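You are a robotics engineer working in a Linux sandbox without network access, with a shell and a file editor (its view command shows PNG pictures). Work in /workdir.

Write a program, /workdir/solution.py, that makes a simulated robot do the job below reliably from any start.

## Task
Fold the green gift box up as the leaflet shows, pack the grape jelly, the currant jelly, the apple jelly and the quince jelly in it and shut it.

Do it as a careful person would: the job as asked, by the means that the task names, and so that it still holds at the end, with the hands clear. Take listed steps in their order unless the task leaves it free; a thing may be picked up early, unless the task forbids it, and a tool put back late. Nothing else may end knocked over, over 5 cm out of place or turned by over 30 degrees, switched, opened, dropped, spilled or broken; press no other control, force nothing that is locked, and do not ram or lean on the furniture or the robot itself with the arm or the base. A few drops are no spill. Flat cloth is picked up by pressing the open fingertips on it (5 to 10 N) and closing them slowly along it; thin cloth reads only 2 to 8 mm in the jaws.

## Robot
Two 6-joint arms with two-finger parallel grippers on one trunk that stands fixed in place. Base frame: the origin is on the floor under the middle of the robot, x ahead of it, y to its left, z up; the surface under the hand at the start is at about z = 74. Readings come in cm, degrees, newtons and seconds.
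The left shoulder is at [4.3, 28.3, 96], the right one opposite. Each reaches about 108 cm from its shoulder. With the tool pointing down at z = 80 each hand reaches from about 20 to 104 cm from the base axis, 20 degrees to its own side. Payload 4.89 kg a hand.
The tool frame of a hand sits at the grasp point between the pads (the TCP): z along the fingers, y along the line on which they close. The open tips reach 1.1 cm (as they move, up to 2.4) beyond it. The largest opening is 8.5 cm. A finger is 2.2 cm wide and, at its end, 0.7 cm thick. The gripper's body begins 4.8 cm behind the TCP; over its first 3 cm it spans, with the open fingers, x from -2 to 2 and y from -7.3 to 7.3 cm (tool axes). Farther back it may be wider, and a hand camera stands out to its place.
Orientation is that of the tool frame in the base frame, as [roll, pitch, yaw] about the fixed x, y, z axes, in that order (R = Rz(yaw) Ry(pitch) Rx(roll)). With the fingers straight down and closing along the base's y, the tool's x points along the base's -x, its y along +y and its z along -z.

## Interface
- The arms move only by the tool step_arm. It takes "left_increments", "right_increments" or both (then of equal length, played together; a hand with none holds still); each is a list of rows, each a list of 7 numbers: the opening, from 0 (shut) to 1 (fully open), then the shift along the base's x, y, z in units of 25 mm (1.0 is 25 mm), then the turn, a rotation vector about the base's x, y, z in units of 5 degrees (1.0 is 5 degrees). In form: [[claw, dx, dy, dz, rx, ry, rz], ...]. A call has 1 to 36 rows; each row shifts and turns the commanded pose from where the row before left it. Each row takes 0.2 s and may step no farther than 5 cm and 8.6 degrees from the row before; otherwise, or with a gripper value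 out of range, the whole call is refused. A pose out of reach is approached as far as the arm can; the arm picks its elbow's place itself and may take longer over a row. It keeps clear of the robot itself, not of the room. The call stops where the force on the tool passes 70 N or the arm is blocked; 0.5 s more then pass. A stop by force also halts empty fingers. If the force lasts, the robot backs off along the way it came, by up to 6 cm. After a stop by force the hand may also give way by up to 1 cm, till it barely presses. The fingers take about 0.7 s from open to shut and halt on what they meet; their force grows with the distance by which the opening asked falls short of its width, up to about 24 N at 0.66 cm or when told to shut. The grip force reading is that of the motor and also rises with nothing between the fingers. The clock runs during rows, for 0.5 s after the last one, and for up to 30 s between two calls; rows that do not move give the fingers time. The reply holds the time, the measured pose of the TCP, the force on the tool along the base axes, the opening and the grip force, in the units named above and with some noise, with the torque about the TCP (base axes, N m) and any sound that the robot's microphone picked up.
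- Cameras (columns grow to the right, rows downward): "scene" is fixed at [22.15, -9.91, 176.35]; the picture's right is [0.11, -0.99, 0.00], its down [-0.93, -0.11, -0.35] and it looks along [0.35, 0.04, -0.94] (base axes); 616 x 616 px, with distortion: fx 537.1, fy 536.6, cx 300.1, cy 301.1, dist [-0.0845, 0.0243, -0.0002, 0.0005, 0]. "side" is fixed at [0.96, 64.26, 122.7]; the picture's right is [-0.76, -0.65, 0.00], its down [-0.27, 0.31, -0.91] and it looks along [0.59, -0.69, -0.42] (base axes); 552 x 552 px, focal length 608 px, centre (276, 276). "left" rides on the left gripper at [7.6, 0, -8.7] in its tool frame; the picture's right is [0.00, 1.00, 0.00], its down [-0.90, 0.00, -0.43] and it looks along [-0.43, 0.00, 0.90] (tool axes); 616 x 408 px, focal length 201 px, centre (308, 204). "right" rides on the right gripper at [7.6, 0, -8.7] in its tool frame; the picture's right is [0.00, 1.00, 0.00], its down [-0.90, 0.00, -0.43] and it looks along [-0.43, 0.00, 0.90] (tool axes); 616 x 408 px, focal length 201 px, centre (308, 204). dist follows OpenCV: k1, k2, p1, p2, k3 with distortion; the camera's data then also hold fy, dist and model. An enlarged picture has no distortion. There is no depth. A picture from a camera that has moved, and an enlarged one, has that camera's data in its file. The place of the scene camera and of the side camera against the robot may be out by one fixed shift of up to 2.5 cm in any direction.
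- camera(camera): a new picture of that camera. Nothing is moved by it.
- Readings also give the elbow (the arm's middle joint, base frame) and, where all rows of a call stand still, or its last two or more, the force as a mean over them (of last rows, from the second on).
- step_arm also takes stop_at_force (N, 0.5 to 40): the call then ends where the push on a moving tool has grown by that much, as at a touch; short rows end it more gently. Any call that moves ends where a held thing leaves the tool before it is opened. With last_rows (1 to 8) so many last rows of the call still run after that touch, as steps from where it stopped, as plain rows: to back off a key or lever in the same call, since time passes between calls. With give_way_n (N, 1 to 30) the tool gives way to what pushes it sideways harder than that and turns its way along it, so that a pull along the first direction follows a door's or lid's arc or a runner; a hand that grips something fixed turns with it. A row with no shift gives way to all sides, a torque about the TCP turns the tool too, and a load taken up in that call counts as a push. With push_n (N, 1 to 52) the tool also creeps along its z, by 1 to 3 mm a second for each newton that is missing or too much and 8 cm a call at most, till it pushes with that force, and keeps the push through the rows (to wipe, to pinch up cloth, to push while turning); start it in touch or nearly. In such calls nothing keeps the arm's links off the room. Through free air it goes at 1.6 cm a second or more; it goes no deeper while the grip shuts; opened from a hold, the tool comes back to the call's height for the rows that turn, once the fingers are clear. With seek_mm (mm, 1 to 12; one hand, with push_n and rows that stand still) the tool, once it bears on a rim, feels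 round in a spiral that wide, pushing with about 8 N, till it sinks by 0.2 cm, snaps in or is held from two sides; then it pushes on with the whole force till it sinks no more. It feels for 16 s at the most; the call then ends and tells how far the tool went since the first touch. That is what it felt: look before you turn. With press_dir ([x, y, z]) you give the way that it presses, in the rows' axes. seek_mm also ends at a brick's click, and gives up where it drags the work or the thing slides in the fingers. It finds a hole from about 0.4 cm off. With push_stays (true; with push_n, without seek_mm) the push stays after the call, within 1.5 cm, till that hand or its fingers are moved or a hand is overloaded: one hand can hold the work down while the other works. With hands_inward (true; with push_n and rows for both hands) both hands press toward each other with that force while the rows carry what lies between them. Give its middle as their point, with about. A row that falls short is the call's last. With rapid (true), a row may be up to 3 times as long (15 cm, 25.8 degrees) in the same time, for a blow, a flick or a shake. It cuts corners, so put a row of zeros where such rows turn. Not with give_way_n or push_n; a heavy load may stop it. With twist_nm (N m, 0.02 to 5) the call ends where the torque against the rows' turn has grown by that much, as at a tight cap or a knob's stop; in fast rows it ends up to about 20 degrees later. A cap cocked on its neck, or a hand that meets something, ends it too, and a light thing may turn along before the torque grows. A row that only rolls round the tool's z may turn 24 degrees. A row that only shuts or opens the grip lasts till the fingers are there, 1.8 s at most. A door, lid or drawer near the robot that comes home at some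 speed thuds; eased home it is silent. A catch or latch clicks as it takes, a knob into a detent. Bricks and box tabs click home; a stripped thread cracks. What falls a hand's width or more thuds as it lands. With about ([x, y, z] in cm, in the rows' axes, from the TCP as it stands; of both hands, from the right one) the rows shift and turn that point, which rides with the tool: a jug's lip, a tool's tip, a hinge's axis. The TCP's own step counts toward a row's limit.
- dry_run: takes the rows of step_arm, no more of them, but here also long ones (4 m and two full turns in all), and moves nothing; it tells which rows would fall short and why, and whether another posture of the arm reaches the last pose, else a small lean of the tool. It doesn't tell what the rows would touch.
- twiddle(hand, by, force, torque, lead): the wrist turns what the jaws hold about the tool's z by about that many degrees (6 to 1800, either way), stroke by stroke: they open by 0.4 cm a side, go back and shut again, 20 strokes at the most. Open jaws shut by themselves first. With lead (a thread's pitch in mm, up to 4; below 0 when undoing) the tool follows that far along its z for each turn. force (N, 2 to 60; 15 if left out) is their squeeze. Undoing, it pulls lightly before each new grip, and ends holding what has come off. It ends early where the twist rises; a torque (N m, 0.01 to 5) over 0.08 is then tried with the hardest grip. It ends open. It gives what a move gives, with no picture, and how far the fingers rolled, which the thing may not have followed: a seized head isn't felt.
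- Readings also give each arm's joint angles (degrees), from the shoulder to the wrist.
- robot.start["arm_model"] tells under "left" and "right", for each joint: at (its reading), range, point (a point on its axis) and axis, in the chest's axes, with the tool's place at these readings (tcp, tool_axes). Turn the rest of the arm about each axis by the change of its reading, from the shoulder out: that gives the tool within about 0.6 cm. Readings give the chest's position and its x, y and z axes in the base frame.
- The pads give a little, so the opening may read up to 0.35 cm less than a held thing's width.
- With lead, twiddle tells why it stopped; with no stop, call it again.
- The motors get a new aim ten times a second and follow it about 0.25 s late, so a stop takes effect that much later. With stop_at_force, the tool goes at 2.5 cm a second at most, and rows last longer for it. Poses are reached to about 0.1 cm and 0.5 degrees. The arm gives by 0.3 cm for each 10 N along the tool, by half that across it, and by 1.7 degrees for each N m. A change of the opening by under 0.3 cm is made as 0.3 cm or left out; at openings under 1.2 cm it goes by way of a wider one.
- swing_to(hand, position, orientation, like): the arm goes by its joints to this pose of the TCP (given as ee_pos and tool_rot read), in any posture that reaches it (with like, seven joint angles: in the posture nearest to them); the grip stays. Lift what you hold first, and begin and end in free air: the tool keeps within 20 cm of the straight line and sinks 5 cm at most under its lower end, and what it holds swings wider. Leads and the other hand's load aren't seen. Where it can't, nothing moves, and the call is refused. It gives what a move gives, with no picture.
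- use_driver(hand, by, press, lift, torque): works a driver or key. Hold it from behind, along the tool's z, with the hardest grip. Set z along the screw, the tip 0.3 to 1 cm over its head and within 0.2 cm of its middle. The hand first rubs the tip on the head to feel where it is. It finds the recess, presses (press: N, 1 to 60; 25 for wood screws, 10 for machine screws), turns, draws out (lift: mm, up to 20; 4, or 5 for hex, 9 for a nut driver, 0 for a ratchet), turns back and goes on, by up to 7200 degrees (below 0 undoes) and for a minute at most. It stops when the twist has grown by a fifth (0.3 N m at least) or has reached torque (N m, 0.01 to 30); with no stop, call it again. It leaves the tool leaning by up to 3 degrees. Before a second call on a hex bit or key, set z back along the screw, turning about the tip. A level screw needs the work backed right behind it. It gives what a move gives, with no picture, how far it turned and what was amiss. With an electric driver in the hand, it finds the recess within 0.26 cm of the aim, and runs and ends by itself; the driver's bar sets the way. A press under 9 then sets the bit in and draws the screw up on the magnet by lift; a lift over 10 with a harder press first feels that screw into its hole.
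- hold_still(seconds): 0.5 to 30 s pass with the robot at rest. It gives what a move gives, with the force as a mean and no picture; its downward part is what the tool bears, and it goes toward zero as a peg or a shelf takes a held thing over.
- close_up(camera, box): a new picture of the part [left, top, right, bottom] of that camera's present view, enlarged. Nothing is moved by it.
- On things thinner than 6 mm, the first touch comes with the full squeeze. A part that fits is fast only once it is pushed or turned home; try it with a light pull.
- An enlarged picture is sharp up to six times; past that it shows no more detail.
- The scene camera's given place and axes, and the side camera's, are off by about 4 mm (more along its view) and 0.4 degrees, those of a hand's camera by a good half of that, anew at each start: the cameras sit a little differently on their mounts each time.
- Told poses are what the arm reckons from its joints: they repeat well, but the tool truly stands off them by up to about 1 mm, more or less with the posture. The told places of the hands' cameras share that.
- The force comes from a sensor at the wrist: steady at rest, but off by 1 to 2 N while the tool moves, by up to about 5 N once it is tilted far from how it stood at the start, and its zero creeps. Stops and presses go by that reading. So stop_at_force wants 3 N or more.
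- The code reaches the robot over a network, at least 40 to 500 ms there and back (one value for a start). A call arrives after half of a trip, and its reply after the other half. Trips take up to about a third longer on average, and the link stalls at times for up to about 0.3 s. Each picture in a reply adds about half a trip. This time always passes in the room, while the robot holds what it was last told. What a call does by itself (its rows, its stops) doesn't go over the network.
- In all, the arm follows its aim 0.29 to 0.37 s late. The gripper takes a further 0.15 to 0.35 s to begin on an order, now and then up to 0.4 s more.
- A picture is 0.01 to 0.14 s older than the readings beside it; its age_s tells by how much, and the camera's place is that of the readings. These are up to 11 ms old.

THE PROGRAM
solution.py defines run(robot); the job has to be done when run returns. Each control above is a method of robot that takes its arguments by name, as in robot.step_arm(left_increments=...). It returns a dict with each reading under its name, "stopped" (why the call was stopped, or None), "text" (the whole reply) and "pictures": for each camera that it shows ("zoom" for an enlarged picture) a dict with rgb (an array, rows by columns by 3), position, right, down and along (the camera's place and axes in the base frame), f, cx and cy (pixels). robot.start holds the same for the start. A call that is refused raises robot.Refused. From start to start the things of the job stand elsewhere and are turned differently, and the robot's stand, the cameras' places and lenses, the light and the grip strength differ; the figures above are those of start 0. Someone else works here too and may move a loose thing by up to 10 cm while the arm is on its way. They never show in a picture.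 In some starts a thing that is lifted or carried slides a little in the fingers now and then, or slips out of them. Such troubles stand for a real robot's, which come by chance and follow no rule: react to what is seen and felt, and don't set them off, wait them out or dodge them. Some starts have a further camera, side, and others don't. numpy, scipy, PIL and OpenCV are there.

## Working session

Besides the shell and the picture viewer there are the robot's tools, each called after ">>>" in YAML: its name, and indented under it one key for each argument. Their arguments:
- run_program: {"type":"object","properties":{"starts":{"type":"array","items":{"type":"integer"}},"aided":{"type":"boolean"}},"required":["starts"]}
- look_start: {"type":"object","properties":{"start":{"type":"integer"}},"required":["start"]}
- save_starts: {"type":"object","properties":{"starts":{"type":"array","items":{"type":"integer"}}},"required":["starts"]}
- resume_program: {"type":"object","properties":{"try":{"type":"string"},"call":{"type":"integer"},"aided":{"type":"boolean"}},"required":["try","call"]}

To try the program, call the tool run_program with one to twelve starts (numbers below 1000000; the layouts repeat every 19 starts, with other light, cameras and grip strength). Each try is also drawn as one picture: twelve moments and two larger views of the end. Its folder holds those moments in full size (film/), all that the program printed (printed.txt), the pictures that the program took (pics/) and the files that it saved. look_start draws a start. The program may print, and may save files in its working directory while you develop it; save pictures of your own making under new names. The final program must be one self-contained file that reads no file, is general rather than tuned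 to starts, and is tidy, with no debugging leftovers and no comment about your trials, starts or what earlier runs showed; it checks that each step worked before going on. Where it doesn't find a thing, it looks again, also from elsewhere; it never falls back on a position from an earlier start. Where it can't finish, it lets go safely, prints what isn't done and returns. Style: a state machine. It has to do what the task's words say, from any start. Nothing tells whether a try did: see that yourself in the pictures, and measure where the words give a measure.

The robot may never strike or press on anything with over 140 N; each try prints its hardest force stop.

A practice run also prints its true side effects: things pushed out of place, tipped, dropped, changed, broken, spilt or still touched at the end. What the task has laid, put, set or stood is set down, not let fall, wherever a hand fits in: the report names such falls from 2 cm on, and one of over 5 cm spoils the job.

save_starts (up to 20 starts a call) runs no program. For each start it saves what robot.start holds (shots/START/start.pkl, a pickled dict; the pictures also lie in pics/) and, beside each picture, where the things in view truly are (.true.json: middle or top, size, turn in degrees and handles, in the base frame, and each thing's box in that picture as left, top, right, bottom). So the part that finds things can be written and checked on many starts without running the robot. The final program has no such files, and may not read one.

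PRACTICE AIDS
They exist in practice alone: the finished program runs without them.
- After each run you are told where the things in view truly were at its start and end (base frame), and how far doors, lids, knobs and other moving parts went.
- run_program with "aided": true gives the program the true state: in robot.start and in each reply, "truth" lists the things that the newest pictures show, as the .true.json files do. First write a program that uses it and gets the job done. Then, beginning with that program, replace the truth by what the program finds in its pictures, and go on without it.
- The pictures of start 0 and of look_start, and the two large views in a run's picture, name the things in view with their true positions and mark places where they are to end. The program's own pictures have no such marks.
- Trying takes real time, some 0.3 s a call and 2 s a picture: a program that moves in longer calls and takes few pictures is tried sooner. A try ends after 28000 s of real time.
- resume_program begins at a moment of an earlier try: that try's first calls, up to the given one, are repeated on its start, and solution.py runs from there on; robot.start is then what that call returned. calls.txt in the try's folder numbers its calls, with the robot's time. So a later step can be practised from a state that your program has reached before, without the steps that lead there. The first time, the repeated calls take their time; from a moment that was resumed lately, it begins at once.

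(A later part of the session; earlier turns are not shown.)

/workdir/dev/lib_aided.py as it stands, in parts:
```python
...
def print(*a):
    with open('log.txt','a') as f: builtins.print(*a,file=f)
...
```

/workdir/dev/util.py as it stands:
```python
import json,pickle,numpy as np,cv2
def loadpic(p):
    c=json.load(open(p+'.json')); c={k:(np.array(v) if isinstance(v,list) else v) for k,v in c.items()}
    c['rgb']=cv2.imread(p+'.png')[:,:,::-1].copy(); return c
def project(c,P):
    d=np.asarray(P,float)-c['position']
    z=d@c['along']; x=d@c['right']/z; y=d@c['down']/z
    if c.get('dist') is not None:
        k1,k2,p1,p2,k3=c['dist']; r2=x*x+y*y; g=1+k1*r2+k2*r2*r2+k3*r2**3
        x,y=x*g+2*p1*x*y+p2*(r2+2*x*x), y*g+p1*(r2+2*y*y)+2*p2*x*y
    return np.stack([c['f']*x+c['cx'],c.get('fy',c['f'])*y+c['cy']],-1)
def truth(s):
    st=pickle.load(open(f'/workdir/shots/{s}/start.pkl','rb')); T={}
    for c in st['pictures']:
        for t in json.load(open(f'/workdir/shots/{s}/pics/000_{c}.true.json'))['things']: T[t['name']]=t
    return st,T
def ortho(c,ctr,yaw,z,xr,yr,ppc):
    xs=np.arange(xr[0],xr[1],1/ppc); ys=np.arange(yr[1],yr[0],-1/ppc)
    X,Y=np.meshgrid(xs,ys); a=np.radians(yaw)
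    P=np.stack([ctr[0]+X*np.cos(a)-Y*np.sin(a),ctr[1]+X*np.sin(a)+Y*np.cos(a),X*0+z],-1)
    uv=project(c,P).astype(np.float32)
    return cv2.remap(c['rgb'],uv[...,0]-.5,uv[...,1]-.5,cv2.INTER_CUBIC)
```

>>> run_program:
  starts: [19,20,24,25,27,31,33,37]
  aided: true

```text
start 19: the program ran to its end; ended at 12 s after 12 calls; force stops 0; side effects: none; picture: runs/033_start19/film.png
truly, at the start (base frame, cm): green gift box middle [54.8, 1.7, 74.1], turned 154.0 degrees; grape jelly middle [50.5, 34.8, 76.0], turned 120.0 degrees; green gift box inside top [54.8, 1.5, 74.3], turned 154.0 degrees; currant jelly middle [63.9, -33.0, 76.0], turned -128.0 degrees; apple jelly middle [69.8, 30.4, 76.0], turned 148.0 degrees; quince jelly middle [53.1, -34.9, 76.0], turned 53.0 degrees; green gift box left lid wing middle [55.3, -20.5, 74.1], turned to 0.0 degrees (shut 90.0, open 0.0); green gift box lid middle [46.3, -15.8, 74.1], turned to -0.0 degrees (shut 90.0, open 0.0); green gift box left back ear middle [60.5, -12.2, 74.1], turned to 0.0 degrees (shut 90.0, open 0.0); green gift box back wall middle [50.5, -7.3, 74.1], turned to -0.0 degrees (shut 90.0, open 0.0); green gift box lid flap middle [42.4, -23.9, 74.1], turned to 0.0 degrees (shut 90.0, open 0.0); green gift box right lid wing middle [37.1, -11.6, 74.1], turned to 0.0 degrees (shut 90.0, open 0.0); green gift box left side middle [64.9, -3.3, 74.1], turned to -0.0 degrees (shut 90.0, open 0.0); green gift box inner wall middle [61.7, 15.8, 74.1], turned to -0.0 degrees (shut 90.0, open 0.0); green gift box right back ear middle [40.4, -2.3, 74.1], turned to 0.0 degrees (shut 90.0, open 0.0); green gift box right front ear middle [49.2, 15.6, 74.1], turned to -0.0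 degrees (shut 90.0, open 0.0)
truly, at the end (base frame, cm): green gift box middle [54.8, 1.7, 74.1], turned 154.0 degrees; grape jelly middle [50.5, 34.8, 76.0], turned 120.0 degrees; green gift box inside top [54.8, 1.5, 74.3], turned 154.0 degrees; currant jelly middle [63.9, -33.0, 76.0], turned -128.0 degrees; apple jelly middle [69.8, 30.4, 76.0], turned 148.0 degrees; quince jelly middle [53.1, -34.9, 76.0], turned 53.0 degrees; green gift box left lid wing middle [55.3, -20.5, 74.1], turned to 0.0 degrees (shut 90.0, open 0.0); green gift box inner wall middle [61.7, 15.8, 74.1], turned to -0.0 degrees (shut 90.0, open 0.0); red two-by-four building plate middle [61.3, -52.0, 74.5], turned -90.0 degrees; yellow round brick middle [54.5, -50.7, 75.2], turned -86.0 degrees; green gift box wall top middle [60.5, 13.2, 74.1], turned to -0.0 degrees (shut 90.0, open 0.0); green gift box left back ear middle [60.5, -12.2, 74.1], turned to 0.0 degrees (shut 90.0, open 0.0); green gift box front wall middle [59.2, 10.6, 74.1], turned to -0.0 degrees (shut 90.0, open 0.0); green gift box lid flap middle [42.4, -23.9, 74.1], turned to 0.0 degrees (shut 90.0, open 0.0); black two-by-four brick middle [48.3, -52.2, 75.2], turned 93.0 degrees; green gift box lid middle [46.3, -15.8, 74.1], turned to -0.0 degrees (shut 90.0, open 0.0)
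truly, parts that move: green gift box left lid wing turns from 90 (shut) to 0 (open) degrees: 0 at the start, 0 to 0 on the way, 0 at the end; green gift box lid turns from 90 (shut) to 0 (open) degrees: -0 at the start, -0 to -0 on the way, -0 at the end; green gift box left back ear turns from 90 (shut) to 0 (open) degrees: 0 at the start, 0 to 0 on the way, 0 at the end; green gift box back wall turns from 90 (shut) to 0 (open) degrees: -0 at the start, -0 to -0 on the way, -0 at the end; green gift box lid flap turns from 90 (shut) to 0 (open) degrees: 0 at the start, 0 to 0 on the way, 0 at the end; green gift box right lid wing turns from 90 (shut) to 0 (open) degrees: 0 at the start, 0 to 0 on the way, 0 at the end; green gift box left side turns from 90 (shut) to 0 (open) degrees: -0 at the start, -0 to -0 on the way, -0 at the end; green gift box inner wall turns from 90 (shut) to 0 (open) degrees: -0 at the start, -0 to -0 on the way, -0 at the end

start 20: the program ran to its end; ended at 17 s after 12 calls; force stops 0; side effects: none; picture: runs/033_start20/film.png
truly, at the start (base frame, cm): green gift box middle [81.8, -10.3, 74.1], turned 33.0 degrees; grape jelly middle [85.4, 23.2, 76.0], turned -107.0 degrees; green gift box inside top [81.7, -10.1, 74.3], turned 33.0 degrees; currant jelly middle [64.3, -42.5, 76.0], turned -22.0 degrees; apple jelly middle [70.6, 26.6, 76.0], turned -45.0 degrees; quince jelly middle [81.4, -37.8, 76.0], turned -63.0 degrees; green gift box left front ear middle [78.0, -24.8, 74.1], turned to -0.0 degrees (shut 90.0, open 0.0); green gift box left side middle [72.5, -16.4, 74.1], turned to -0.0 degrees (shut 90.0, open 0.0); green gift box inner wall middle [90.5, -23.4, 74.1], turned to -0.0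 degrees (shut 90.0, open 0.0); green gift box wall top middle [88.9, -21.0, 74.1], turned to -0.0 degrees (shut 90.0, open 0.0); green gift box front wall middle [87.3, -18.6, 74.1], turned to -0.0 degrees (shut 90.0, open 0.0); yellow round brick middle [69.6, -55.6, 75.2], turned -86.0 degrees; red two-by-four building plate middle [76.3, -56.9, 74.5], turned -90.0 degrees; black two-by-four brick middle [63.3, -57.1, 75.2], turned 93.0 degrees; green gift box left back ear middle [67.0, -8.1, 74.1], turned to 0.0 degrees (shut 90.0, open 0.0); green gift box lid flap middle [66.2, 13.5, 74.1], turned to 0.0 degrees (shut 90.0, open 0.0)
truly, at the end (base frame, cm): green gift box middle [81.8, -10.3, 74.1], turned 33.0 degrees; grape jelly middle [85.4, 23.2, 76.0], turned -107.0 degrees; green gift box inside top [81.7, -10.1, 74.3], turned 33.0 degrees; currant jelly middle [64.3, -42.5, 76.0], turned -22.0 degrees; apple jelly middle [70.6, 26.6, 76.0], turned -45.0 degrees; quince jelly middle [81.4, -37.8, 76.0], turned -63.0 degrees; yellow round brick middle [69.6, -55.6, 75.2], turned -86.0 degrees; black two-by-four brick middle [63.3, -57.1, 75.2], turned 93.0 degrees; green gift box lid flap middle [66.2, 13.5, 74.1], turned to 0.0 degrees (shut 90.0, open 0.0); green gift box right lid wing middle [79.4, 11.8, 74.1], turned to 0.0 degrees (shut 90.0, open 0.0); red two-by-four building plate middle [76.3, -56.9, 74.5], turned -90.0 degrees; green gift box lid middle [71.1, 6.0, 74.1], turned to 0.0 degrees (shut 90.0, open 0.0); green gift box left front ear middle [78.0, -24.8, 74.1], turned to -0.0 degrees (shut 90.0, open 0.0); white two-by-three building plate middle [63.3, -66.3, 74.5], turned -92.0 degrees; red two-by-three building plate middle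 [76.5, -66.2, 74.5], turned -87.0 degrees; green gift box right back ear middle [85.7, 4.2, 74.1], turned to 0.0 degrees (shut 90.0, open 0.0)
truly, parts that move: green gift box left front ear turns from 90 (shut) to 0 (open) degrees: -0 at the start, -0 to -0 on the way, -0 at the end; green gift box left side turns from 90 (shut) to 0 (open) degrees: -0 at the start, -0 to -0 on the way, -0 at the end; green gift box inner wall turns from 90 (shut) to 0 (open) degrees: -0 at the start, -0 to -0 on the way, -0 at the end; green gift box wall top turns from 90 (shut) to 0 (open) degrees: -0 at the start, -0 to -0 on the way, -0 at the end; green gift box front wall turns from 90 (shut) to 0 (open) degrees: -0 at the start, -0 to -0 on the way, -0 at the end; green gift box left back ear turns from 90 (shut) to 0 (open) degrees: 0 at the start, 0 to 0 on the way, 0 at the end; green gift box lid flap turns from 90 (shut) to 0 (open) degrees: 0 at the start, 0 to 0 on the way, 0 at the end; green gift box lid turns from 90 (shut) to 0 (open) degrees: 0 at the start, 0 to 0 on the way, 0 at the end

start 24: the program ran to its end; ended at 14 s after 12 calls; force stops 0; side effects: none; picture: runs/033_start24/film.png
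truly, at the start (base frame, cm): green gift box middle [66.6, 6.7, 74.1], turned 168.0 degrees; grape jelly middle [78.2, 27.2, 76.0], turned 128.0 degrees; green gift box inside top [66.5, 6.6, 74.3], turned 168.0 degrees; currant jelly middle [76.3, -39.0, 76.0], turned 91.0 degrees; apple jelly middle [53.6, 32.4, 76.0], turned 117.0 degrees; quince jelly middle [80.5, -25.4, 76.0], turned -111.0 degrees; green gift box right front ear middle [57.7, 18.8, 74.1], turned to -0.0 degrees (shut 90.0, open 0.0); green gift box inner wall middle [69.8, 22.1, 74.1], turned to -0.0 degrees (shut 90.0, open 0.0); green gift box wall top middle [69.2, 19.3, 74.1], turned to -0.0 degrees (shut 90.0, open 0.0); green gift box front wall middle [68.6, 16.5, 74.1], turned to -0.0 degrees (shut 90.0, open 0.0); green gift box right side middle [55.6, 9.0, 74.1], turned to -0.0 degrees (shut 90.0, open 0.0); green gift box lid flap middle [60.7, -21.1, 74.1], turned to 0.0 degrees (shut 90.0, open 0.0); green gift box lid middle [62.6, -12.3, 74.1], turned to 0.0 degrees (shut 90.0, open 0.0); green gift box left lid wing middle [72.4, -14.7, 74.1], turned to 0.0 degrees (shut 90.0, open 0.0); green gift box right lid wing middle [52.6, -10.5, 74.1], turned to 0.0 degrees (shut 90.0, open 0.0); green gift box right back ear middle [53.6, -0.7, 74.1], turned to 0.0 degrees (shut 90.0, open 0.0)
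truly, at the end (base frame, cm): green gift box middle [66.6, 6.7, 74.1], turned 168.0 degrees; grape jelly middle [78.2, 27.2, 76.0], turned 128.0 degrees; green gift box inside top [66.5, 6.6, 74.3], turned 168.0 degrees; currant jelly middle [76.3, -39.0, 76.0], turned 91.0 degrees; apple jelly middle [53.6, 32.4, 76.0], turned 117.0 degrees; quince jelly middle [80.5, -25.4, 76.0], turned -111.0 degrees; green gift box right front ear middle [57.7, 18.8, 74.1], turned to -0.0 degrees (shut 90.0, open 0.0); red two-by-four building plate middle [66.3, -52.0, 74.5], turned -90.0 degrees; green gift box inner wall middle [69.8, 22.1, 74.1], turned to -0.0 degrees (shut 90.0, open 0.0); yellow round brick middle [59.5, -50.7, 75.2], turned -86.0 degrees; green gift box wall top middle [69.2, 19.3, 74.1], turned to -0.0 degrees (shut 90.0, open 0.0); green gift box front wall middle [68.6, 16.5, 74.1], turned to -0.0 degrees (shut 90.0, open 0.0); green gift box right side middle [55.6, 9.0, 74.1], turned to -0.0 degrees (shut 90.0, open 0.0); green gift box lid flap middle [60.7, -21.1, 74.1], turned to 0.0 degrees (shut 90.0, open 0.0); black round brick middle [59.5, -57.1, 75.2], turned 87.0 degrees; red two-by-three building plate middle [66.4, -61.3, 74.5], turned -87.0 degrees
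truly, parts that move: green gift box right front ear turns from 90 (shut) to 0 (open) degrees: -0 at the start, -0 to -0 on the way, -0 at the end; green gift box inner wall turns from 90 (shut) to 0 (open) degrees: -0 at the start, -0 to -0 on the way, -0 at the end; green gift box wall top turns from 90 (shut) to 0 (open) degrees: -0 at the start, -0 to -0 on the way, -0 at the end; green gift box front wall turns from 90 (shut) to 0 (open) degrees: -0 at the start, -0 to -0 on the way, -0 at the end; green gift box right side turns from 90 (shut) to 0 (open) degrees: -0 at the start, -0 to -0 on the way, -0 at the end; green gift box lid flap turns from 90 (shut) to 0 (open) degrees: 0 at the start, 0 to 0 on the way, 0 at the end; green gift box lid turns from 90 (shut) to 0 (open) degrees: 0 at the start, 0 to 0 on the way, 0 at the end; green gift box left lid wing turns from 90 (shut) to 0 (open) degrees: 0 at the start, 0 to 0 on the way, 0 at the end

start 25: the program ran to its end; ended at 17 s after 12 calls; force stops 0; side effects: none; picture: runs/033_start25/film.png
truly, at the start (base frame, cm): green gift box middle [63.9, 1.7, 74.1], turned -169.0 degrees; grape jelly middle [59.6, 31.8, 76.0], turned 16.0 degrees; green gift box inside top [63.9, 1.6, 74.3], turned -169.0 degrees; currant jelly middle [54.8, -32.3, 76.0], turned -116.0 degrees; apple jelly middle [82.9, 32.1, 76.0], turned 86.0 degrees; quince jelly middle [77.7, -35.2, 76.0], turned 25.0 degrees; green gift box right lid wing middle [57.5, -19.5, 74.1], turned to 0.0 degrees (shut 90.0, open 0.0); green gift box right back ear middle [54.7, -10.1, 74.1], turned to 0.0 degrees (shut 90.0, open 0.0); green gift box lid middle [67.4, -17.4, 74.1], turned to 0.0 degrees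 (shut 90.0, open 0.0); green gift box back wall middle [65.7, -8.1, 74.1], turned to -0.0 degrees (shut 90.0, open 0.0); green gift box right side middle [52.8, -0.3, 74.1], turned to -0.0 degrees (shut 90.0, open 0.0); green gift box lid flap middle [69.0, -26.2, 74.1], turned to 0.0 degrees (shut 90.0, open 0.0); green gift box inner wall middle [61.0, 17.2, 74.1], turned to -0.0 degrees (shut 90.0, open 0.0); green gift box left front ear middle [73.0, 13.6, 74.1], turned to -0.0 degrees (shut 90.0, open 0.0); green gift box wall top middle [61.5, 14.4, 74.1], turned to -0.0 degrees (shut 90.0, open 0.0); green gift box front wall middle [62.0, 11.5, 74.1], turned to -0.0 degrees (shut 90.0, open 0.0)
truly, at the end (base frame, cm): green gift box middle [63.9, 1.7, 74.1], turned -169.0 degrees; grape jelly middle [59.6, 31.8, 76.0], turned 16.0 degrees; green gift box inside top [63.9, 1.6, 74.3], turned -169.0 degrees; currant jelly middle [54.8, -32.3, 76.0], turned -116.0 degrees; apple jelly middle [82.9, 32.1, 76.0], turned 86.0 degrees; quince jelly middle [77.7, -35.2, 76.0], turned 25.0 degrees; green gift box right lid wing middle [57.5, -19.5, 74.1], turned to 0.0 degrees (shut 90.0, open 0.0); green gift box lid flap middle [69.0, -26.2, 74.1], turned to 0.0 degrees (shut 90.0, open 0.0); yellow round brick middle [59.5, -50.7, 75.2], turned -86.0 degrees; black two-by-four brick middle [53.3, -52.2, 75.2], turned 93.0 degrees; green gift box lid middle [67.4, -17.4, 74.1], turned to 0.0 degrees (shut 90.0, open 0.0); green gift box left front ear middle [73.0, 13.6, 74.1], turned to -0.0 degrees (shut 90.0, open 0.0); green gift box right back ear middle [54.7, -10.1, 74.1], turned to 0.0 degrees (shut 90.0, open 0.0); red two-by-four building plate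 middle [66.3, -52.0, 74.5], turned -90.0 degrees; black round brick middle [59.5, -57.1, 75.2], turned 87.0 degrees; green gift box inner wall middle [61.0, 17.2, 74.1], turned to -0.0 degrees (shut 90.0, open 0.0)
truly, parts that move: green gift box right lid wing turns from 90 (shut) to 0 (open) degrees: 0 at the start, 0 to 0 on the way, 0 at the end; green gift box right back ear turns from 90 (shut) to 0 (open) degrees: 0 at the start, 0 to 0 on the way, 0 at the end; green gift box lid turns from 90 (shut) to 0 (open) degrees: 0 at the start, 0 to 0 on the way, 0 at the end; green gift box back wall turns from 90 (shut) to 0 (open) degrees: -0 at the start, -0 to -0 on the way, -0 at the end; green gift box right side turns from 90 (shut) to 0 (open) degrees: -0 at the start, -0 to -0 on the way, -0 at the end; green gift box lid flap turns from 90 (shut) to 0 (open) degrees: 0 at the start, 0 to 0 on the way, 0 at the end; green gift box inner wall turns from 90 (shut) to 0 (open) degrees: -0 at the start, -0 to -0 on the way, -0 at the end; green gift box left front ear turns from 90 (shut) to 0 (open) degrees: -0 at the start, -0 to -0 on the way, -0 at the end

start 27: the program ran to its end; ended at 13 s after 12 calls; force stops 0; side effects: none; picture: runs/033_start27/film.png
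truly, at the start (base frame, cm): green gift box middle [68.6, 10.6, 74.1], turned 157.0 degrees; grape jelly middle [69.8, 33.8, 76.0], turned 170.0 degrees; green gift box inside top [68.5, 10.4, 74.3], turned 157.0 degrees; currant jelly middle [69.2, -35.4, 76.0], turned 105.0 degrees; apple jelly middle [87.3, 27.2, 76.0], turned -77.0 degrees; quince jelly middle [76.2, -31.2, 76.0], turned 119.0 degrees; green gift box right front ear middle [62.1, 24.1, 74.1], turned to -0.0 degrees (shut 90.0, open 0.0); green gift box lid flap middle [57.5, -15.6, 74.1], turned to 0.0 degrees (shut 90.0, open 0.0); green gift box lid middle [61.0, -7.4, 74.1], turned to 0.0 degrees (shut 90.0, open 0.0); green gift box right side middle [58.2, 14.9, 74.1], turned to -0.0 degrees (shut 90.0, open 0.0); green gift box left lid wing middle [70.2, -11.6, 74.1], turned to 0.0 degrees (shut 90.0, open 0.0); green gift box wall top middle [73.6, 22.4, 74.1], turned to -0.0 degrees (shut 90.0, open 0.0); green gift box inner wall middle [74.7, 25.0, 74.1], turned to -0.0 degrees (shut 90.0, open 0.0); green gift box front wall middle [72.5, 19.7, 74.1], turned to -0.0 degrees (shut 90.0, open 0.0); green gift box right lid wing middle [51.6, -3.7, 74.1], turned to 0.0 degrees (shut 90.0, open 0.0); green gift box back wall middle [64.7, 1.4, 74.1], turned to -0.0 degrees (shut 90.0, open 0.0)
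truly, at the end (base frame, cm): green gift box middle [68.6, 10.6, 74.1], turned 157.0 degrees; grape jelly middle [69.8, 33.8, 76.0], turned 170.0 degrees; green gift box inside top [68.5, 10.4, 74.3], turned 157.0 degrees; currant jelly middle [69.2, -35.4, 76.0], turned 105.0 degrees; apple jelly middle [87.3, 27.2, 76.0], turned -77.0 degrees; quince jelly middle [76.2, -31.2, 76.0], turned 119.0 degrees; green gift box left front ear middle [82.8, 15.4, 74.1], turned to -0.0 degrees (shut 90.0, open 0.0); green gift box inner wall middle [74.7, 25.0, 74.1], turned to -0.0 degrees (shut 90.0, open 0.0); green gift box wall top middle [73.6, 22.4, 74.1], turned to -0.0 degrees (shut 90.0, open 0.0); yellow round brick middle [64.5, -50.7, 75.2], turned -86.0 degrees; red two-by-four building plate middle [71.3, -52.0, 74.5], turned -90.0 degrees; green gift box front wall middle [72.5, 19.7, 74.1], turned to -0.0 degrees (shut 90.0, open 0.0); black two-by-four brick middle [58.3, -52.2, 75.2], turned 93.0 degrees; black round brick middle [64.5, -57.1, 75.2], turned 87.0 degrees; green gift box left side middle [78.9, 6.2, 74.1], turned to -0.0 degrees (shut 90.0, open 0.0); green gift box lid flap middle [57.5, -15.6, 74.1], turned to 0.0 degrees (shut 90.0, open 0.0)
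truly, parts that move: green gift box right front ear turns from 90 (shut) to 0 (open) degrees: -0 at the start, -0 to -0 on the way, -0 at the end; green gift box lid flap turns from 90 (shut) to 0 (open) degrees: 0 at the start, 0 to 0 on the way, 0 at the end; green gift box lid turns from 90 (shut) to 0 (open) degrees: 0 at the start, 0 to 0 on the way, 0 at the end; green gift box right side turns from 90 (shut) to 0 (open) degrees: -0 at the start, -0 to -0 on the way, -0 at the end; green gift box left lid wing turns from 90 (shut) to 0 (open) degrees: 0 at the start, 0 to 0 on the way, 0 at the end; green gift box wall top turns from 90 (shut) to 0 (open) degrees: -0 at the start, -0 to -0 on the way, -0 at the end; green gift box inner wall turns from 90 (shut) to 0 (open) degrees: -0 at the start, -0 to -0 on the way, -0 at the end; green gift box front wall turns from 90 (shut) to 0 (open) degrees: -0 at the start, -0 to -0 on the way, -0 at the end

start 31: the program ran to its end; ended at 17 s after 12 calls; force stops 0; side effects: none; picture: runs/033_start31/film.png
truly, at the start (base frame, cm): green gift box middle [74.2, -6.1, 74.1], turned 8.0 degrees; grape jelly middle [81.2, 25.9, 76.0], turned -105.0 degrees; green gift box inside top [74.2, -5.9, 74.3], turned 8.0 degrees; currant jelly middle [68.2, -37.2, 76.0], turned -137.0 degrees; apple jelly middle [88.8, 22.6, 76.0], turned -45.0 degrees; quince jelly middle [87.4, -46.5, 76.0], turned -60.0 degrees; green gift box left front ear middle [64.5, -17.6, 74.1], turned to -0.0 degrees (shut 90.0, open 0.0); green gift box inner wall middle [76.4, -21.6, 74.1], turned to -0.0 degrees (shut 90.0, open 0.0); green gift box wall top middle [76.0, -18.8, 74.1], turned to -0.0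 degrees (shut 90.0, open 0.0); green gift box front wall middle [75.6, -16.0, 74.1], turned to -0.0 degrees (shut 90.0, open 0.0); green gift box left side middle [63.1, -7.7, 74.1], turned to -0.0 degrees (shut 90.0, open 0.0); black two-by-four brick middle [68.3, -57.1, 75.2], turned 93.0 degrees; yellow round brick middle [74.6, -55.6, 75.2], turned -86.0 degrees; green gift box right front ear middle [86.7, -14.4, 74.1], turned to -0.0 degrees (shut 90.0, open 0.0); red two-by-four building plate middle [81.3, -56.9, 74.5], turned -90.0 degrees; green gift box left back ear middle [61.7, 2.2, 74.1], turned to 0.0 degrees (shut 90.0, open 0.0)
truly, at the end (base frame, cm): green gift box middle [74.2, -6.1, 74.1], turned 8.0 degrees; grape jelly middle [81.2, 25.9, 76.0], turned -105.0 degrees; green gift box inside top [74.2, -5.9, 74.3], turned 8.0 degrees; currant jelly middle [68.2, -37.2, 76.0], turned -137.0 degrees; apple jelly middle [88.8, 22.6, 76.0], turned -45.0 degrees; quince jelly middle [87.4, -46.5, 76.0], turned -60.0 degrees; green gift box right lid wing middle [81.5, 14.9, 74.1], turned to 0.0 degrees (shut 90.0, open 0.0); green gift box inner wall middle [76.4, -21.6, 74.1], turned to -0.0 degrees (shut 90.0, open 0.0); green gift box right back ear middle [83.9, 5.3, 74.1], turned to 0.0 degrees (shut 90.0, open 0.0); green gift box lid flap middle [70.2, 22.0, 74.1], turned to 0.0 degrees (shut 90.0, open 0.0); yellow round brick middle [74.6, -55.6, 75.2], turned -86.0 degrees; green gift box lid middle [71.5, 13.1, 74.1], turned to 0.0 degrees (shut 90.0, open 0.0); black two-by-four brick middle [68.3, -57.1, 75.2], turned 93.0 degrees; green gift box left front ear middle [64.5, -17.6, 74.1], turned to -0.0 degrees (shut 90.0, open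 0.0); green gift box wall top middle [76.0, -18.8, 74.1], turned to -0.0 degrees (shut 90.0, open 0.0); green gift box front wall middle [75.6, -16.0, 74.1], turned to -0.0 degrees (shut 90.0, open 0.0)
truly, parts that move: green gift box left front ear turns from 90 (shut) to 0 (open) degrees: -0 at the start, -0 to -0 on the way, -0 at the end; green gift box inner wall turns from 90 (shut) to 0 (open) degrees: -0 at the start, -0 to -0 on the way, -0 at the end; green gift box wall top turns from 90 (shut) to 0 (open) degrees: -0 at the start, -0 to -0 on the way, -0 at the end; green gift box front wall turns from 90 (shut) to 0 (open) degrees: -0 at the start, -0 to -0 on the way, -0 at the end; green gift box left side turns from 90 (shut) to 0 (open) degrees: -0 at the start, -0 to -0 on the way, -0 at the end; green gift box right front ear turns from 90 (shut) to 0 (open) degrees: -0 at the start, -0 to -0 on the way, -0 at the end; green gift box left back ear turns from 90 (shut) to 0 (open) degrees: 0 at the start, 0 to 0 on the way, 0 at the end; green gift box left lid wing turns from 90 (shut) to 0 (open) degrees: 0 at the start, 0 to 0 on the way, 0 at the end

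start 33: the program ran to its end; ended at 16 s after 12 calls; force stops 0; side effects: none; picture: runs/033_start33/film.png
truly, at the start (base frame, cm): green gift box middle [67.3, 1.4, 74.1], turned -150.0 degrees; grape jelly middle [53.6, 31.1, 76.0], turned 54.0 degrees; green gift box inside top [67.4, 1.2, 74.3], turned -150.0 degrees; currant jelly middle [57.2, -17.7, 76.0], turned -27.0 degrees; apple jelly middle [71.0, 36.5, 76.0], turned 157.0 degrees; quince jelly middle [73.8, -28.8, 76.0], turned -175.0 degrees; yellow round brick middle [59.5, -40.7, 75.2], turned -86.0 degrees; green gift box right lid wing middle [68.3, -20.8, 74.1], turned to 0.0 degrees (shut 90.0, open 0.0); black two-by-four brick middle [53.3, -42.2, 75.2], turned 93.0 degrees; green gift box right back ear middle [62.5, -12.8, 74.1], turned to 0.0 degrees (shut 90.0, open 0.0); red two-by-four building plate middle [66.3, -42.0, 74.5], turned -90.0 degrees; black round brick middle [59.5, -47.1, 75.2], turned 87.0 degrees; green gift box left front ear middle [72.0, 15.6, 74.1], turned to -0.0 degrees (shut 90.0, open 0.0); green gift box lid middle [77.0, -15.5, 74.1], turned to 0.0 degrees (shut 90.0, open 0.0); green gift box right side middle [57.6, -4.2, 74.1], turned to -0.0 degrees (shut 90.0, open 0.0); green gift box lid flap middle [81.5, -23.3, 74.1], turned to 0.0 degrees (shut 90.0, open 0.0)
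truly, at the end (base frame, cm): green gift box middle [67.3, 1.4, 74.1], turned -150.0 degrees; grape jelly middle [53.6, 31.1, 76.0], turned 54.0 degrees; green gift box inside top [67.4, 1.2, 74.3], turned -150.0 degrees; currant jelly middle [57.2, -17.7, 76.0], turned -27.0 degrees; apple jelly middle [71.0, 36.5, 76.0], turned 157.0 degrees; quince jelly middle [73.8, -28.8, 76.0], turned -175.0 degrees; green gift box right back ear middle [62.5, -12.8, 74.1], turned to 0.0 degrees (shut 90.0, open 0.0); green gift box right lid wing middle [68.3, -20.8, 74.1], turned to 0.0 degrees (shut 90.0, open 0.0); green gift box right side middle [57.6, -4.2, 74.1], turned to -0.0 degrees (shut 90.0, open 0.0); green gift box back wall middle [72.3, -7.3, 74.1], turned to -0.0 degrees (shut 90.0, open 0.0); green gift box lid middle [77.0, -15.5, 74.1], turned to 0.0 degrees (shut 90.0, open 0.0); green gift box left front ear middle [72.0, 15.6, 74.1], turned to -0.0 degrees (shut 90.0, open 0.0); yellow round brick middle [59.5, -40.7, 75.2], turned -86.0 degrees; green gift box right front ear middle [52.6, 4.4, 74.1], turned to -0.0 degrees (shut 90.0, open 0.0); black two-by-four brick middle [53.3, -42.2, 75.2], turned 93.0 degrees; green gift box inner wall middle [59.4, 15.0, 74.1], turned to -0.0 degrees (shut 90.0, open 0.0)
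truly, parts that move: green gift box right lid wing turns from 90 (shut) to 0 (open) degrees: 0 at the start, 0 to 0 on the way, 0 at the end; green gift box right back ear turns from 90 (shut) to 0 (open) degrees: 0 at the start, 0 to 0 on the way, 0 at the end; green gift box left front ear turns from 90 (shut) to 0 (open) degrees: -0 at the start, -0 to -0 on the way, -0 at the end; green gift box lid turns from 90 (shut) to 0 (open) degrees: 0 at the start, 0 to 0 on the way, 0 at the end; green gift box right side turns from 90 (shut) to 0 (open) degrees: -0 at the start, -0 to -0 on the way, -0 at the end; green gift box lid flap turns from 90 (shut) to 0 (open) degrees: 0 at the start, 0 to 0 on the way, 0 at the end; green gift box inner wall turns from 90 (shut) to 0 (open) degrees: -0 at the start, -0 to -0 on the way, -0 at the end; green gift box wall top turns from 90 (shut) to 0 (open) degrees: -0 at the start, -0 to -0 on the way, -0 at the end

start 37: the program ran to its end; ended at 12 s after 12 calls; force stops 0; side effects: none; picture: runs/033_start37/film.png
truly, at the start (base frame, cm): green gift box middle [72.9, -10.2, 74.1], turned 48.0 degrees; grape jelly middle [57.2, 24.2, 76.0], turned 24.0 degrees; green gift box inside top [72.8, -10.1, 74.3], turned 48.0 degrees; currant jelly middle [58.4, -41.7, 76.0], turned 116.0 degrees; apple jelly middle [75.4, 17.8, 76.0], turned -57.0 degrees; quince jelly middle [88.2, -51.5, 76.0], turned -115.0 degrees; green gift box lid flap middle [51.9, 8.9, 74.1], turned to 0.0 degrees (shut 90.0, open 0.0); green gift box left front ear middle [72.8, -25.2, 74.1], turned to -0.0 degrees (shut 90.0, open 0.0); green gift box left side middle [65.4, -18.5, 74.1], turned to 0.0 degrees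 (shut 90.0, open 0.0); green gift box lid middle [58.5, 2.8, 74.1], turned to -0.0 degrees (shut 90.0, open 0.0); green gift box right lid wing middle [65.1, 10.6, 74.1], turned to 0.0 degrees (shut 90.0, open 0.0); green gift box left lid wing middle [51.5, -4.5, 74.1], turned to 0.0 degrees (shut 90.0, open 0.0); green gift box left back ear middle [58.0, -11.8, 74.1], turned to 0.0 degrees (shut 90.0, open 0.0); green gift box back wall middle [65.5, -3.5, 74.1], turned to -0.0 degrees (shut 90.0, open 0.0); green gift box right back ear middle [73.1, 4.8, 74.1], turned to 0.0 degrees (shut 90.0, open 0.0); green gift box front wall middle [80.3, -16.9, 74.1], turned to -0.0 degrees (shut 90.0, open 0.0)
truly, at the end (base frame, cm): green gift box middle [72.9, -10.2, 74.1], turned 48.0 degrees; grape jelly middle [57.2, 24.2, 76.0], turned 24.0 degrees; green gift box inside top [72.8, -10.1, 74.3], turned 48.0 degrees; currant jelly middle [58.4, -41.7, 76.0], turned 116.0 degrees; apple jelly middle [75.4, 17.8, 76.0], turned -57.0 degrees; quince jelly middle [88.2, -51.5, 76.0], turned -115.0 degrees; green gift box right lid wing middle [65.1, 10.6, 74.1], turned to 0.0 degrees (shut 90.0, open 0.0); green gift box right back ear middle [73.1, 4.8, 74.1], turned to 0.0 degrees (shut 90.0, open 0.0); yellow round brick middle [64.6, -60.6, 75.2], turned -86.0 degrees; black two-by-four brick middle [58.3, -62.1, 75.2], turned 93.0 degrees; green gift box right side middle [80.4, -1.9, 74.1], turned to -0.0 degrees (shut 90.0, open 0.0); green gift box left front ear middle [72.8, -25.2, 74.1], turned to -0.0 degrees (shut 90.0, open 0.0); green gift box lid middle [58.5, 2.8, 74.1], turned to -0.0 degrees (shut 90.0, open 0.0); green gift box back wall middle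 [65.5, -3.5, 74.1], turned to -0.0 degrees (shut 90.0, open 0.0); red two-by-four building plate middle [71.3, -61.9, 74.5], turned -90.0 degrees; green gift box left side middle [65.4, -18.5, 74.1], turned to 0.0 degrees (shut 90.0, open 0.0)
truly, parts that move: green gift box lid flap turns from 90 (shut) to 0 (open) degrees: 0 at the start, 0 to 0 on the way, 0 at the end; green gift box left front ear turns from 90 (shut) to 0 (open) degrees: -0 at the start, -0 to -0 on the way, -0 at the end; green gift box left side turns from 90 (shut) to 0 (open) degrees: 0 at the start, 0 to 0 on the way, 0 at the end; green gift box lid turns from 90 (shut) to 0 (open) degrees: -0 at the start, -0 to -0 on the way, -0 at the end; green gift box right lid wing turns from 90 (shut) to 0 (open) degrees: 0 at the start, 0 to 0 on the way, 0 at the end; green gift box left lid wing turns from 90 (shut) to 0 (open) degrees: 0 at the start, 0 to 0 on the way, 0 at the end; green gift box left back ear turns from 90 (shut) to 0 (open) degrees: 0 at the start, 0 to 0 on the way, 0 at the end; green gift box back wall turns from 90 (shut) to 0 (open) degrees: -0 at the start, -0 to -0 on the way, -0 at the end
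```

```bash
cd /workdir; ls runs/033_start20/pics | head -40 | tr '\n' ' '; python - <<'E'
import cv2,glob,numpy as np
ims=[]
for s in (20,25):
    for f in sorted(glob.glob(f'runs/033_start{s}/pics/*.png')):
        if '000_' in f: continue
        ims.append(cv2.resize(cv2.imread(f),None,fx=.62,fy=.62,interpolation=cv2.INTER_AREA))
cv2.imwrite('dev/o.png',np.vstack([np.hstack(ims[i:i+4]) for i in range(0,16,4)]))
E
```

```text
000_left.json 000_left.png 000_right.json 000_right.png 000_scene.json 000_scene.png 000_side.json 000_side.png 002_left.json 002_left.png 003_right.json 003_right.png 006_left.json 006_left.png 007_right.json 007_right.png 009_left.json 009_left.png 010_right.json 010_right.png 013_left.json 013_left.png 014_right.json 014_right.png 
```

View /workdir/dev/o.png

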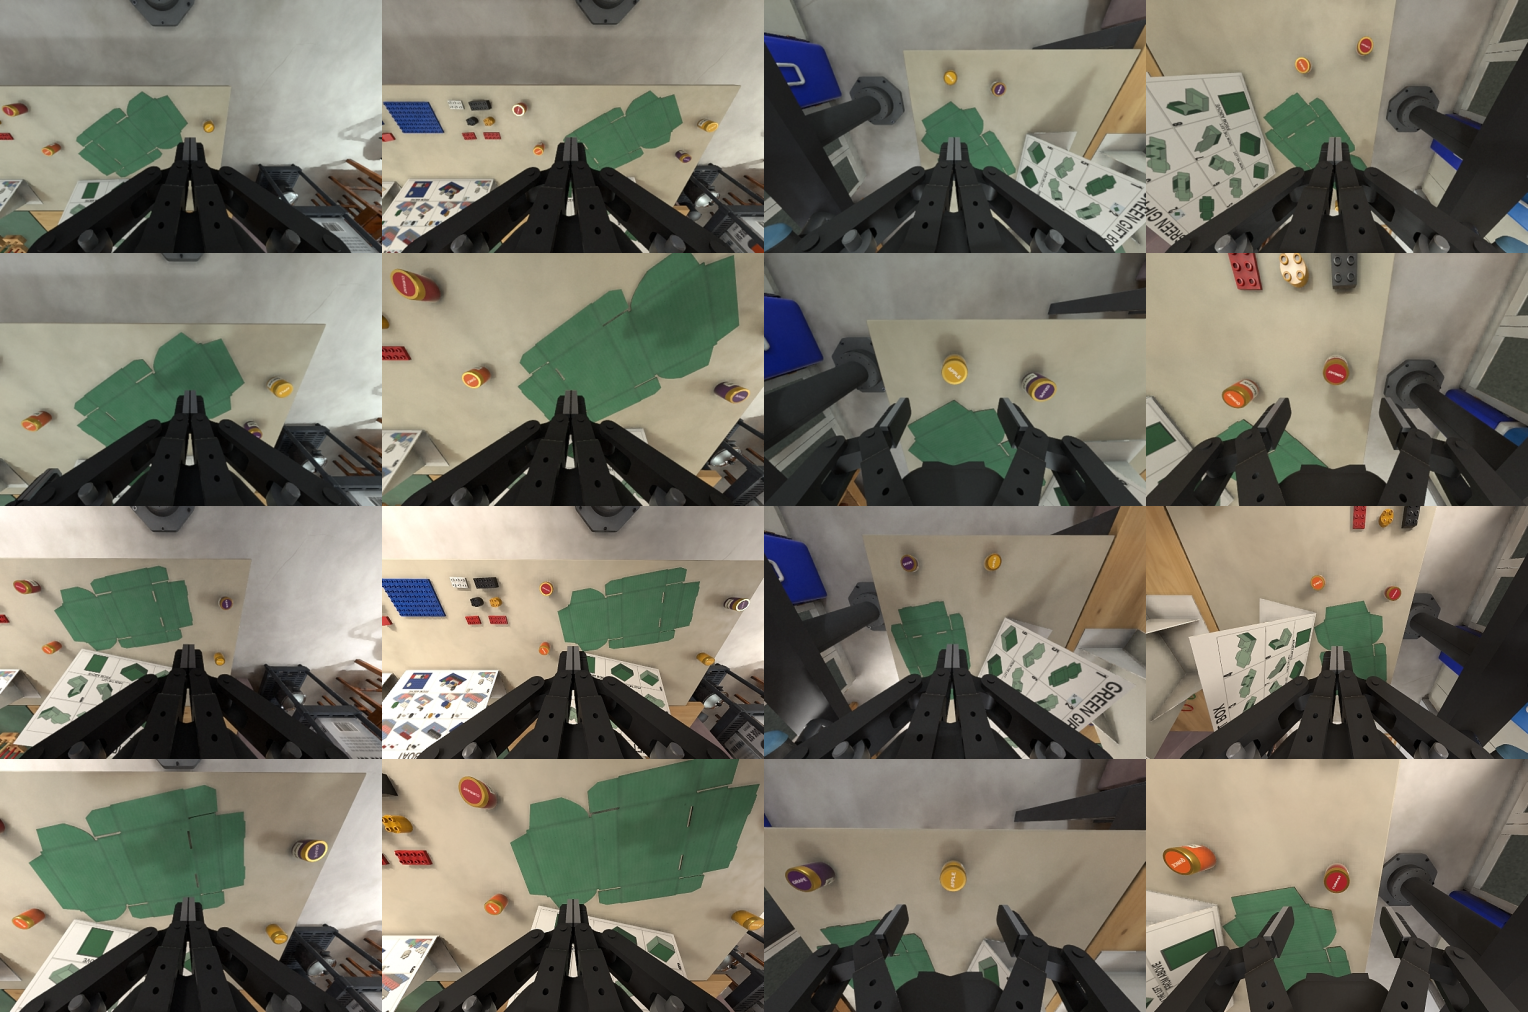

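```bash
cd /workdir; cat > dev/data.py <<'E'
import sys,glob,json; sys.path.insert(0,'/workdir/dev'); sys.path.insert(0,'/workdir')
from util import *
def survey():
    for d in sorted(glob.glob('/workdir/runs/033_*')):
        fs=[f[:-4] for f in sorted(glob.glob(d+'/pics/*.png')) if '000_' not in f]; L=json.load(open(d+'/truth.json'))
        yield int(d.split('start')[1]),[(l[0],loadpic(f)) for f,l in zip(fs,L)],L[-1][1]
def sheet(ims,n,w=None):
    if w: ims=[cv2.resize(i,(w,int(w*i.shape[0]/i.shape[1])),interpolation=cv2.INTER_AREA) for i in ims]
    H=max(i.shape[0] for i in ims); W=max(i.shape[1] for i in ims); ims=[np.pad(i,((0,H-i.shape[0]),(0,W-i.shape[1]),(0,0))) for i in ims]
    while len(ims)%n: ims.append(ims[0]*0)
    cv2.imwrite('/workdir/dev/o.png',np.vstack([np.hstack(ims[i:i+n]) for i in range(0,len(ims),n)])[:,:,::-1])
E
python - <<'E'
import sys; sys.path.insert(0,'dev')
from data import *
np.set_printoptions(precision=2,suppress=True,linewidth=200)
rows=[]
for s in range(19):
    st,T=truth(s); b=T['green gift box']
    for h in ('left','right'):
        c=st['pictures'][h]
        o=ortho(c,b['centre'],b['yaw'],74.2,(-20,20),(-22,34),2).astype(float)
        card=o[30:100,28:52].reshape(-1,3); card=card[card.max(1)>45]
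        ring=np.r_[o[:, :8].reshape(-1,3),o[:,-8:].reshape(-1,3)]; ring=ring[ring.max(1)>70]
        if len(card)<100: continue
        m=np.median(card,0); t=np.median(ring,0); dark=np.percentile(c['rgb'][370:,280:340].max(2),[50,95])
        q=lambda v:[(v[1]-v[0])/(v[1]+v[0]),(v[1]-v[2])/(v[1]+v[2])]
        rows.append([*m,*t,*q(m),*q(t),*dark])
rows=np.array(rows); print(rows.min(0)); print(np.median(rows,0)); print(rows.max(0))
ims=[]
for n,P,T in survey():
    if n in(25,27):
        b=T['green gift box']
        h,c=P[5 if n==27 else 4]
        ims.append(ortho(c,b['centre'],b['yaw']-90,74.2,(-32,20),(-15,15),28))
sheet(ims[:1],1)
E
```

```text
[ 46.    70.    50.   115.   106.    88.     0.17   0.1   -0.07   0.03  10.    12.  ]
[ 62.    99.    73.5  149.5  143.   125.     0.22   0.14  -0.02   0.06  23.    25.5 ]
[ 94.   146.   111.   205.   199.   181.     0.26   0.18   0.01   0.11  42.    46.  ]
```

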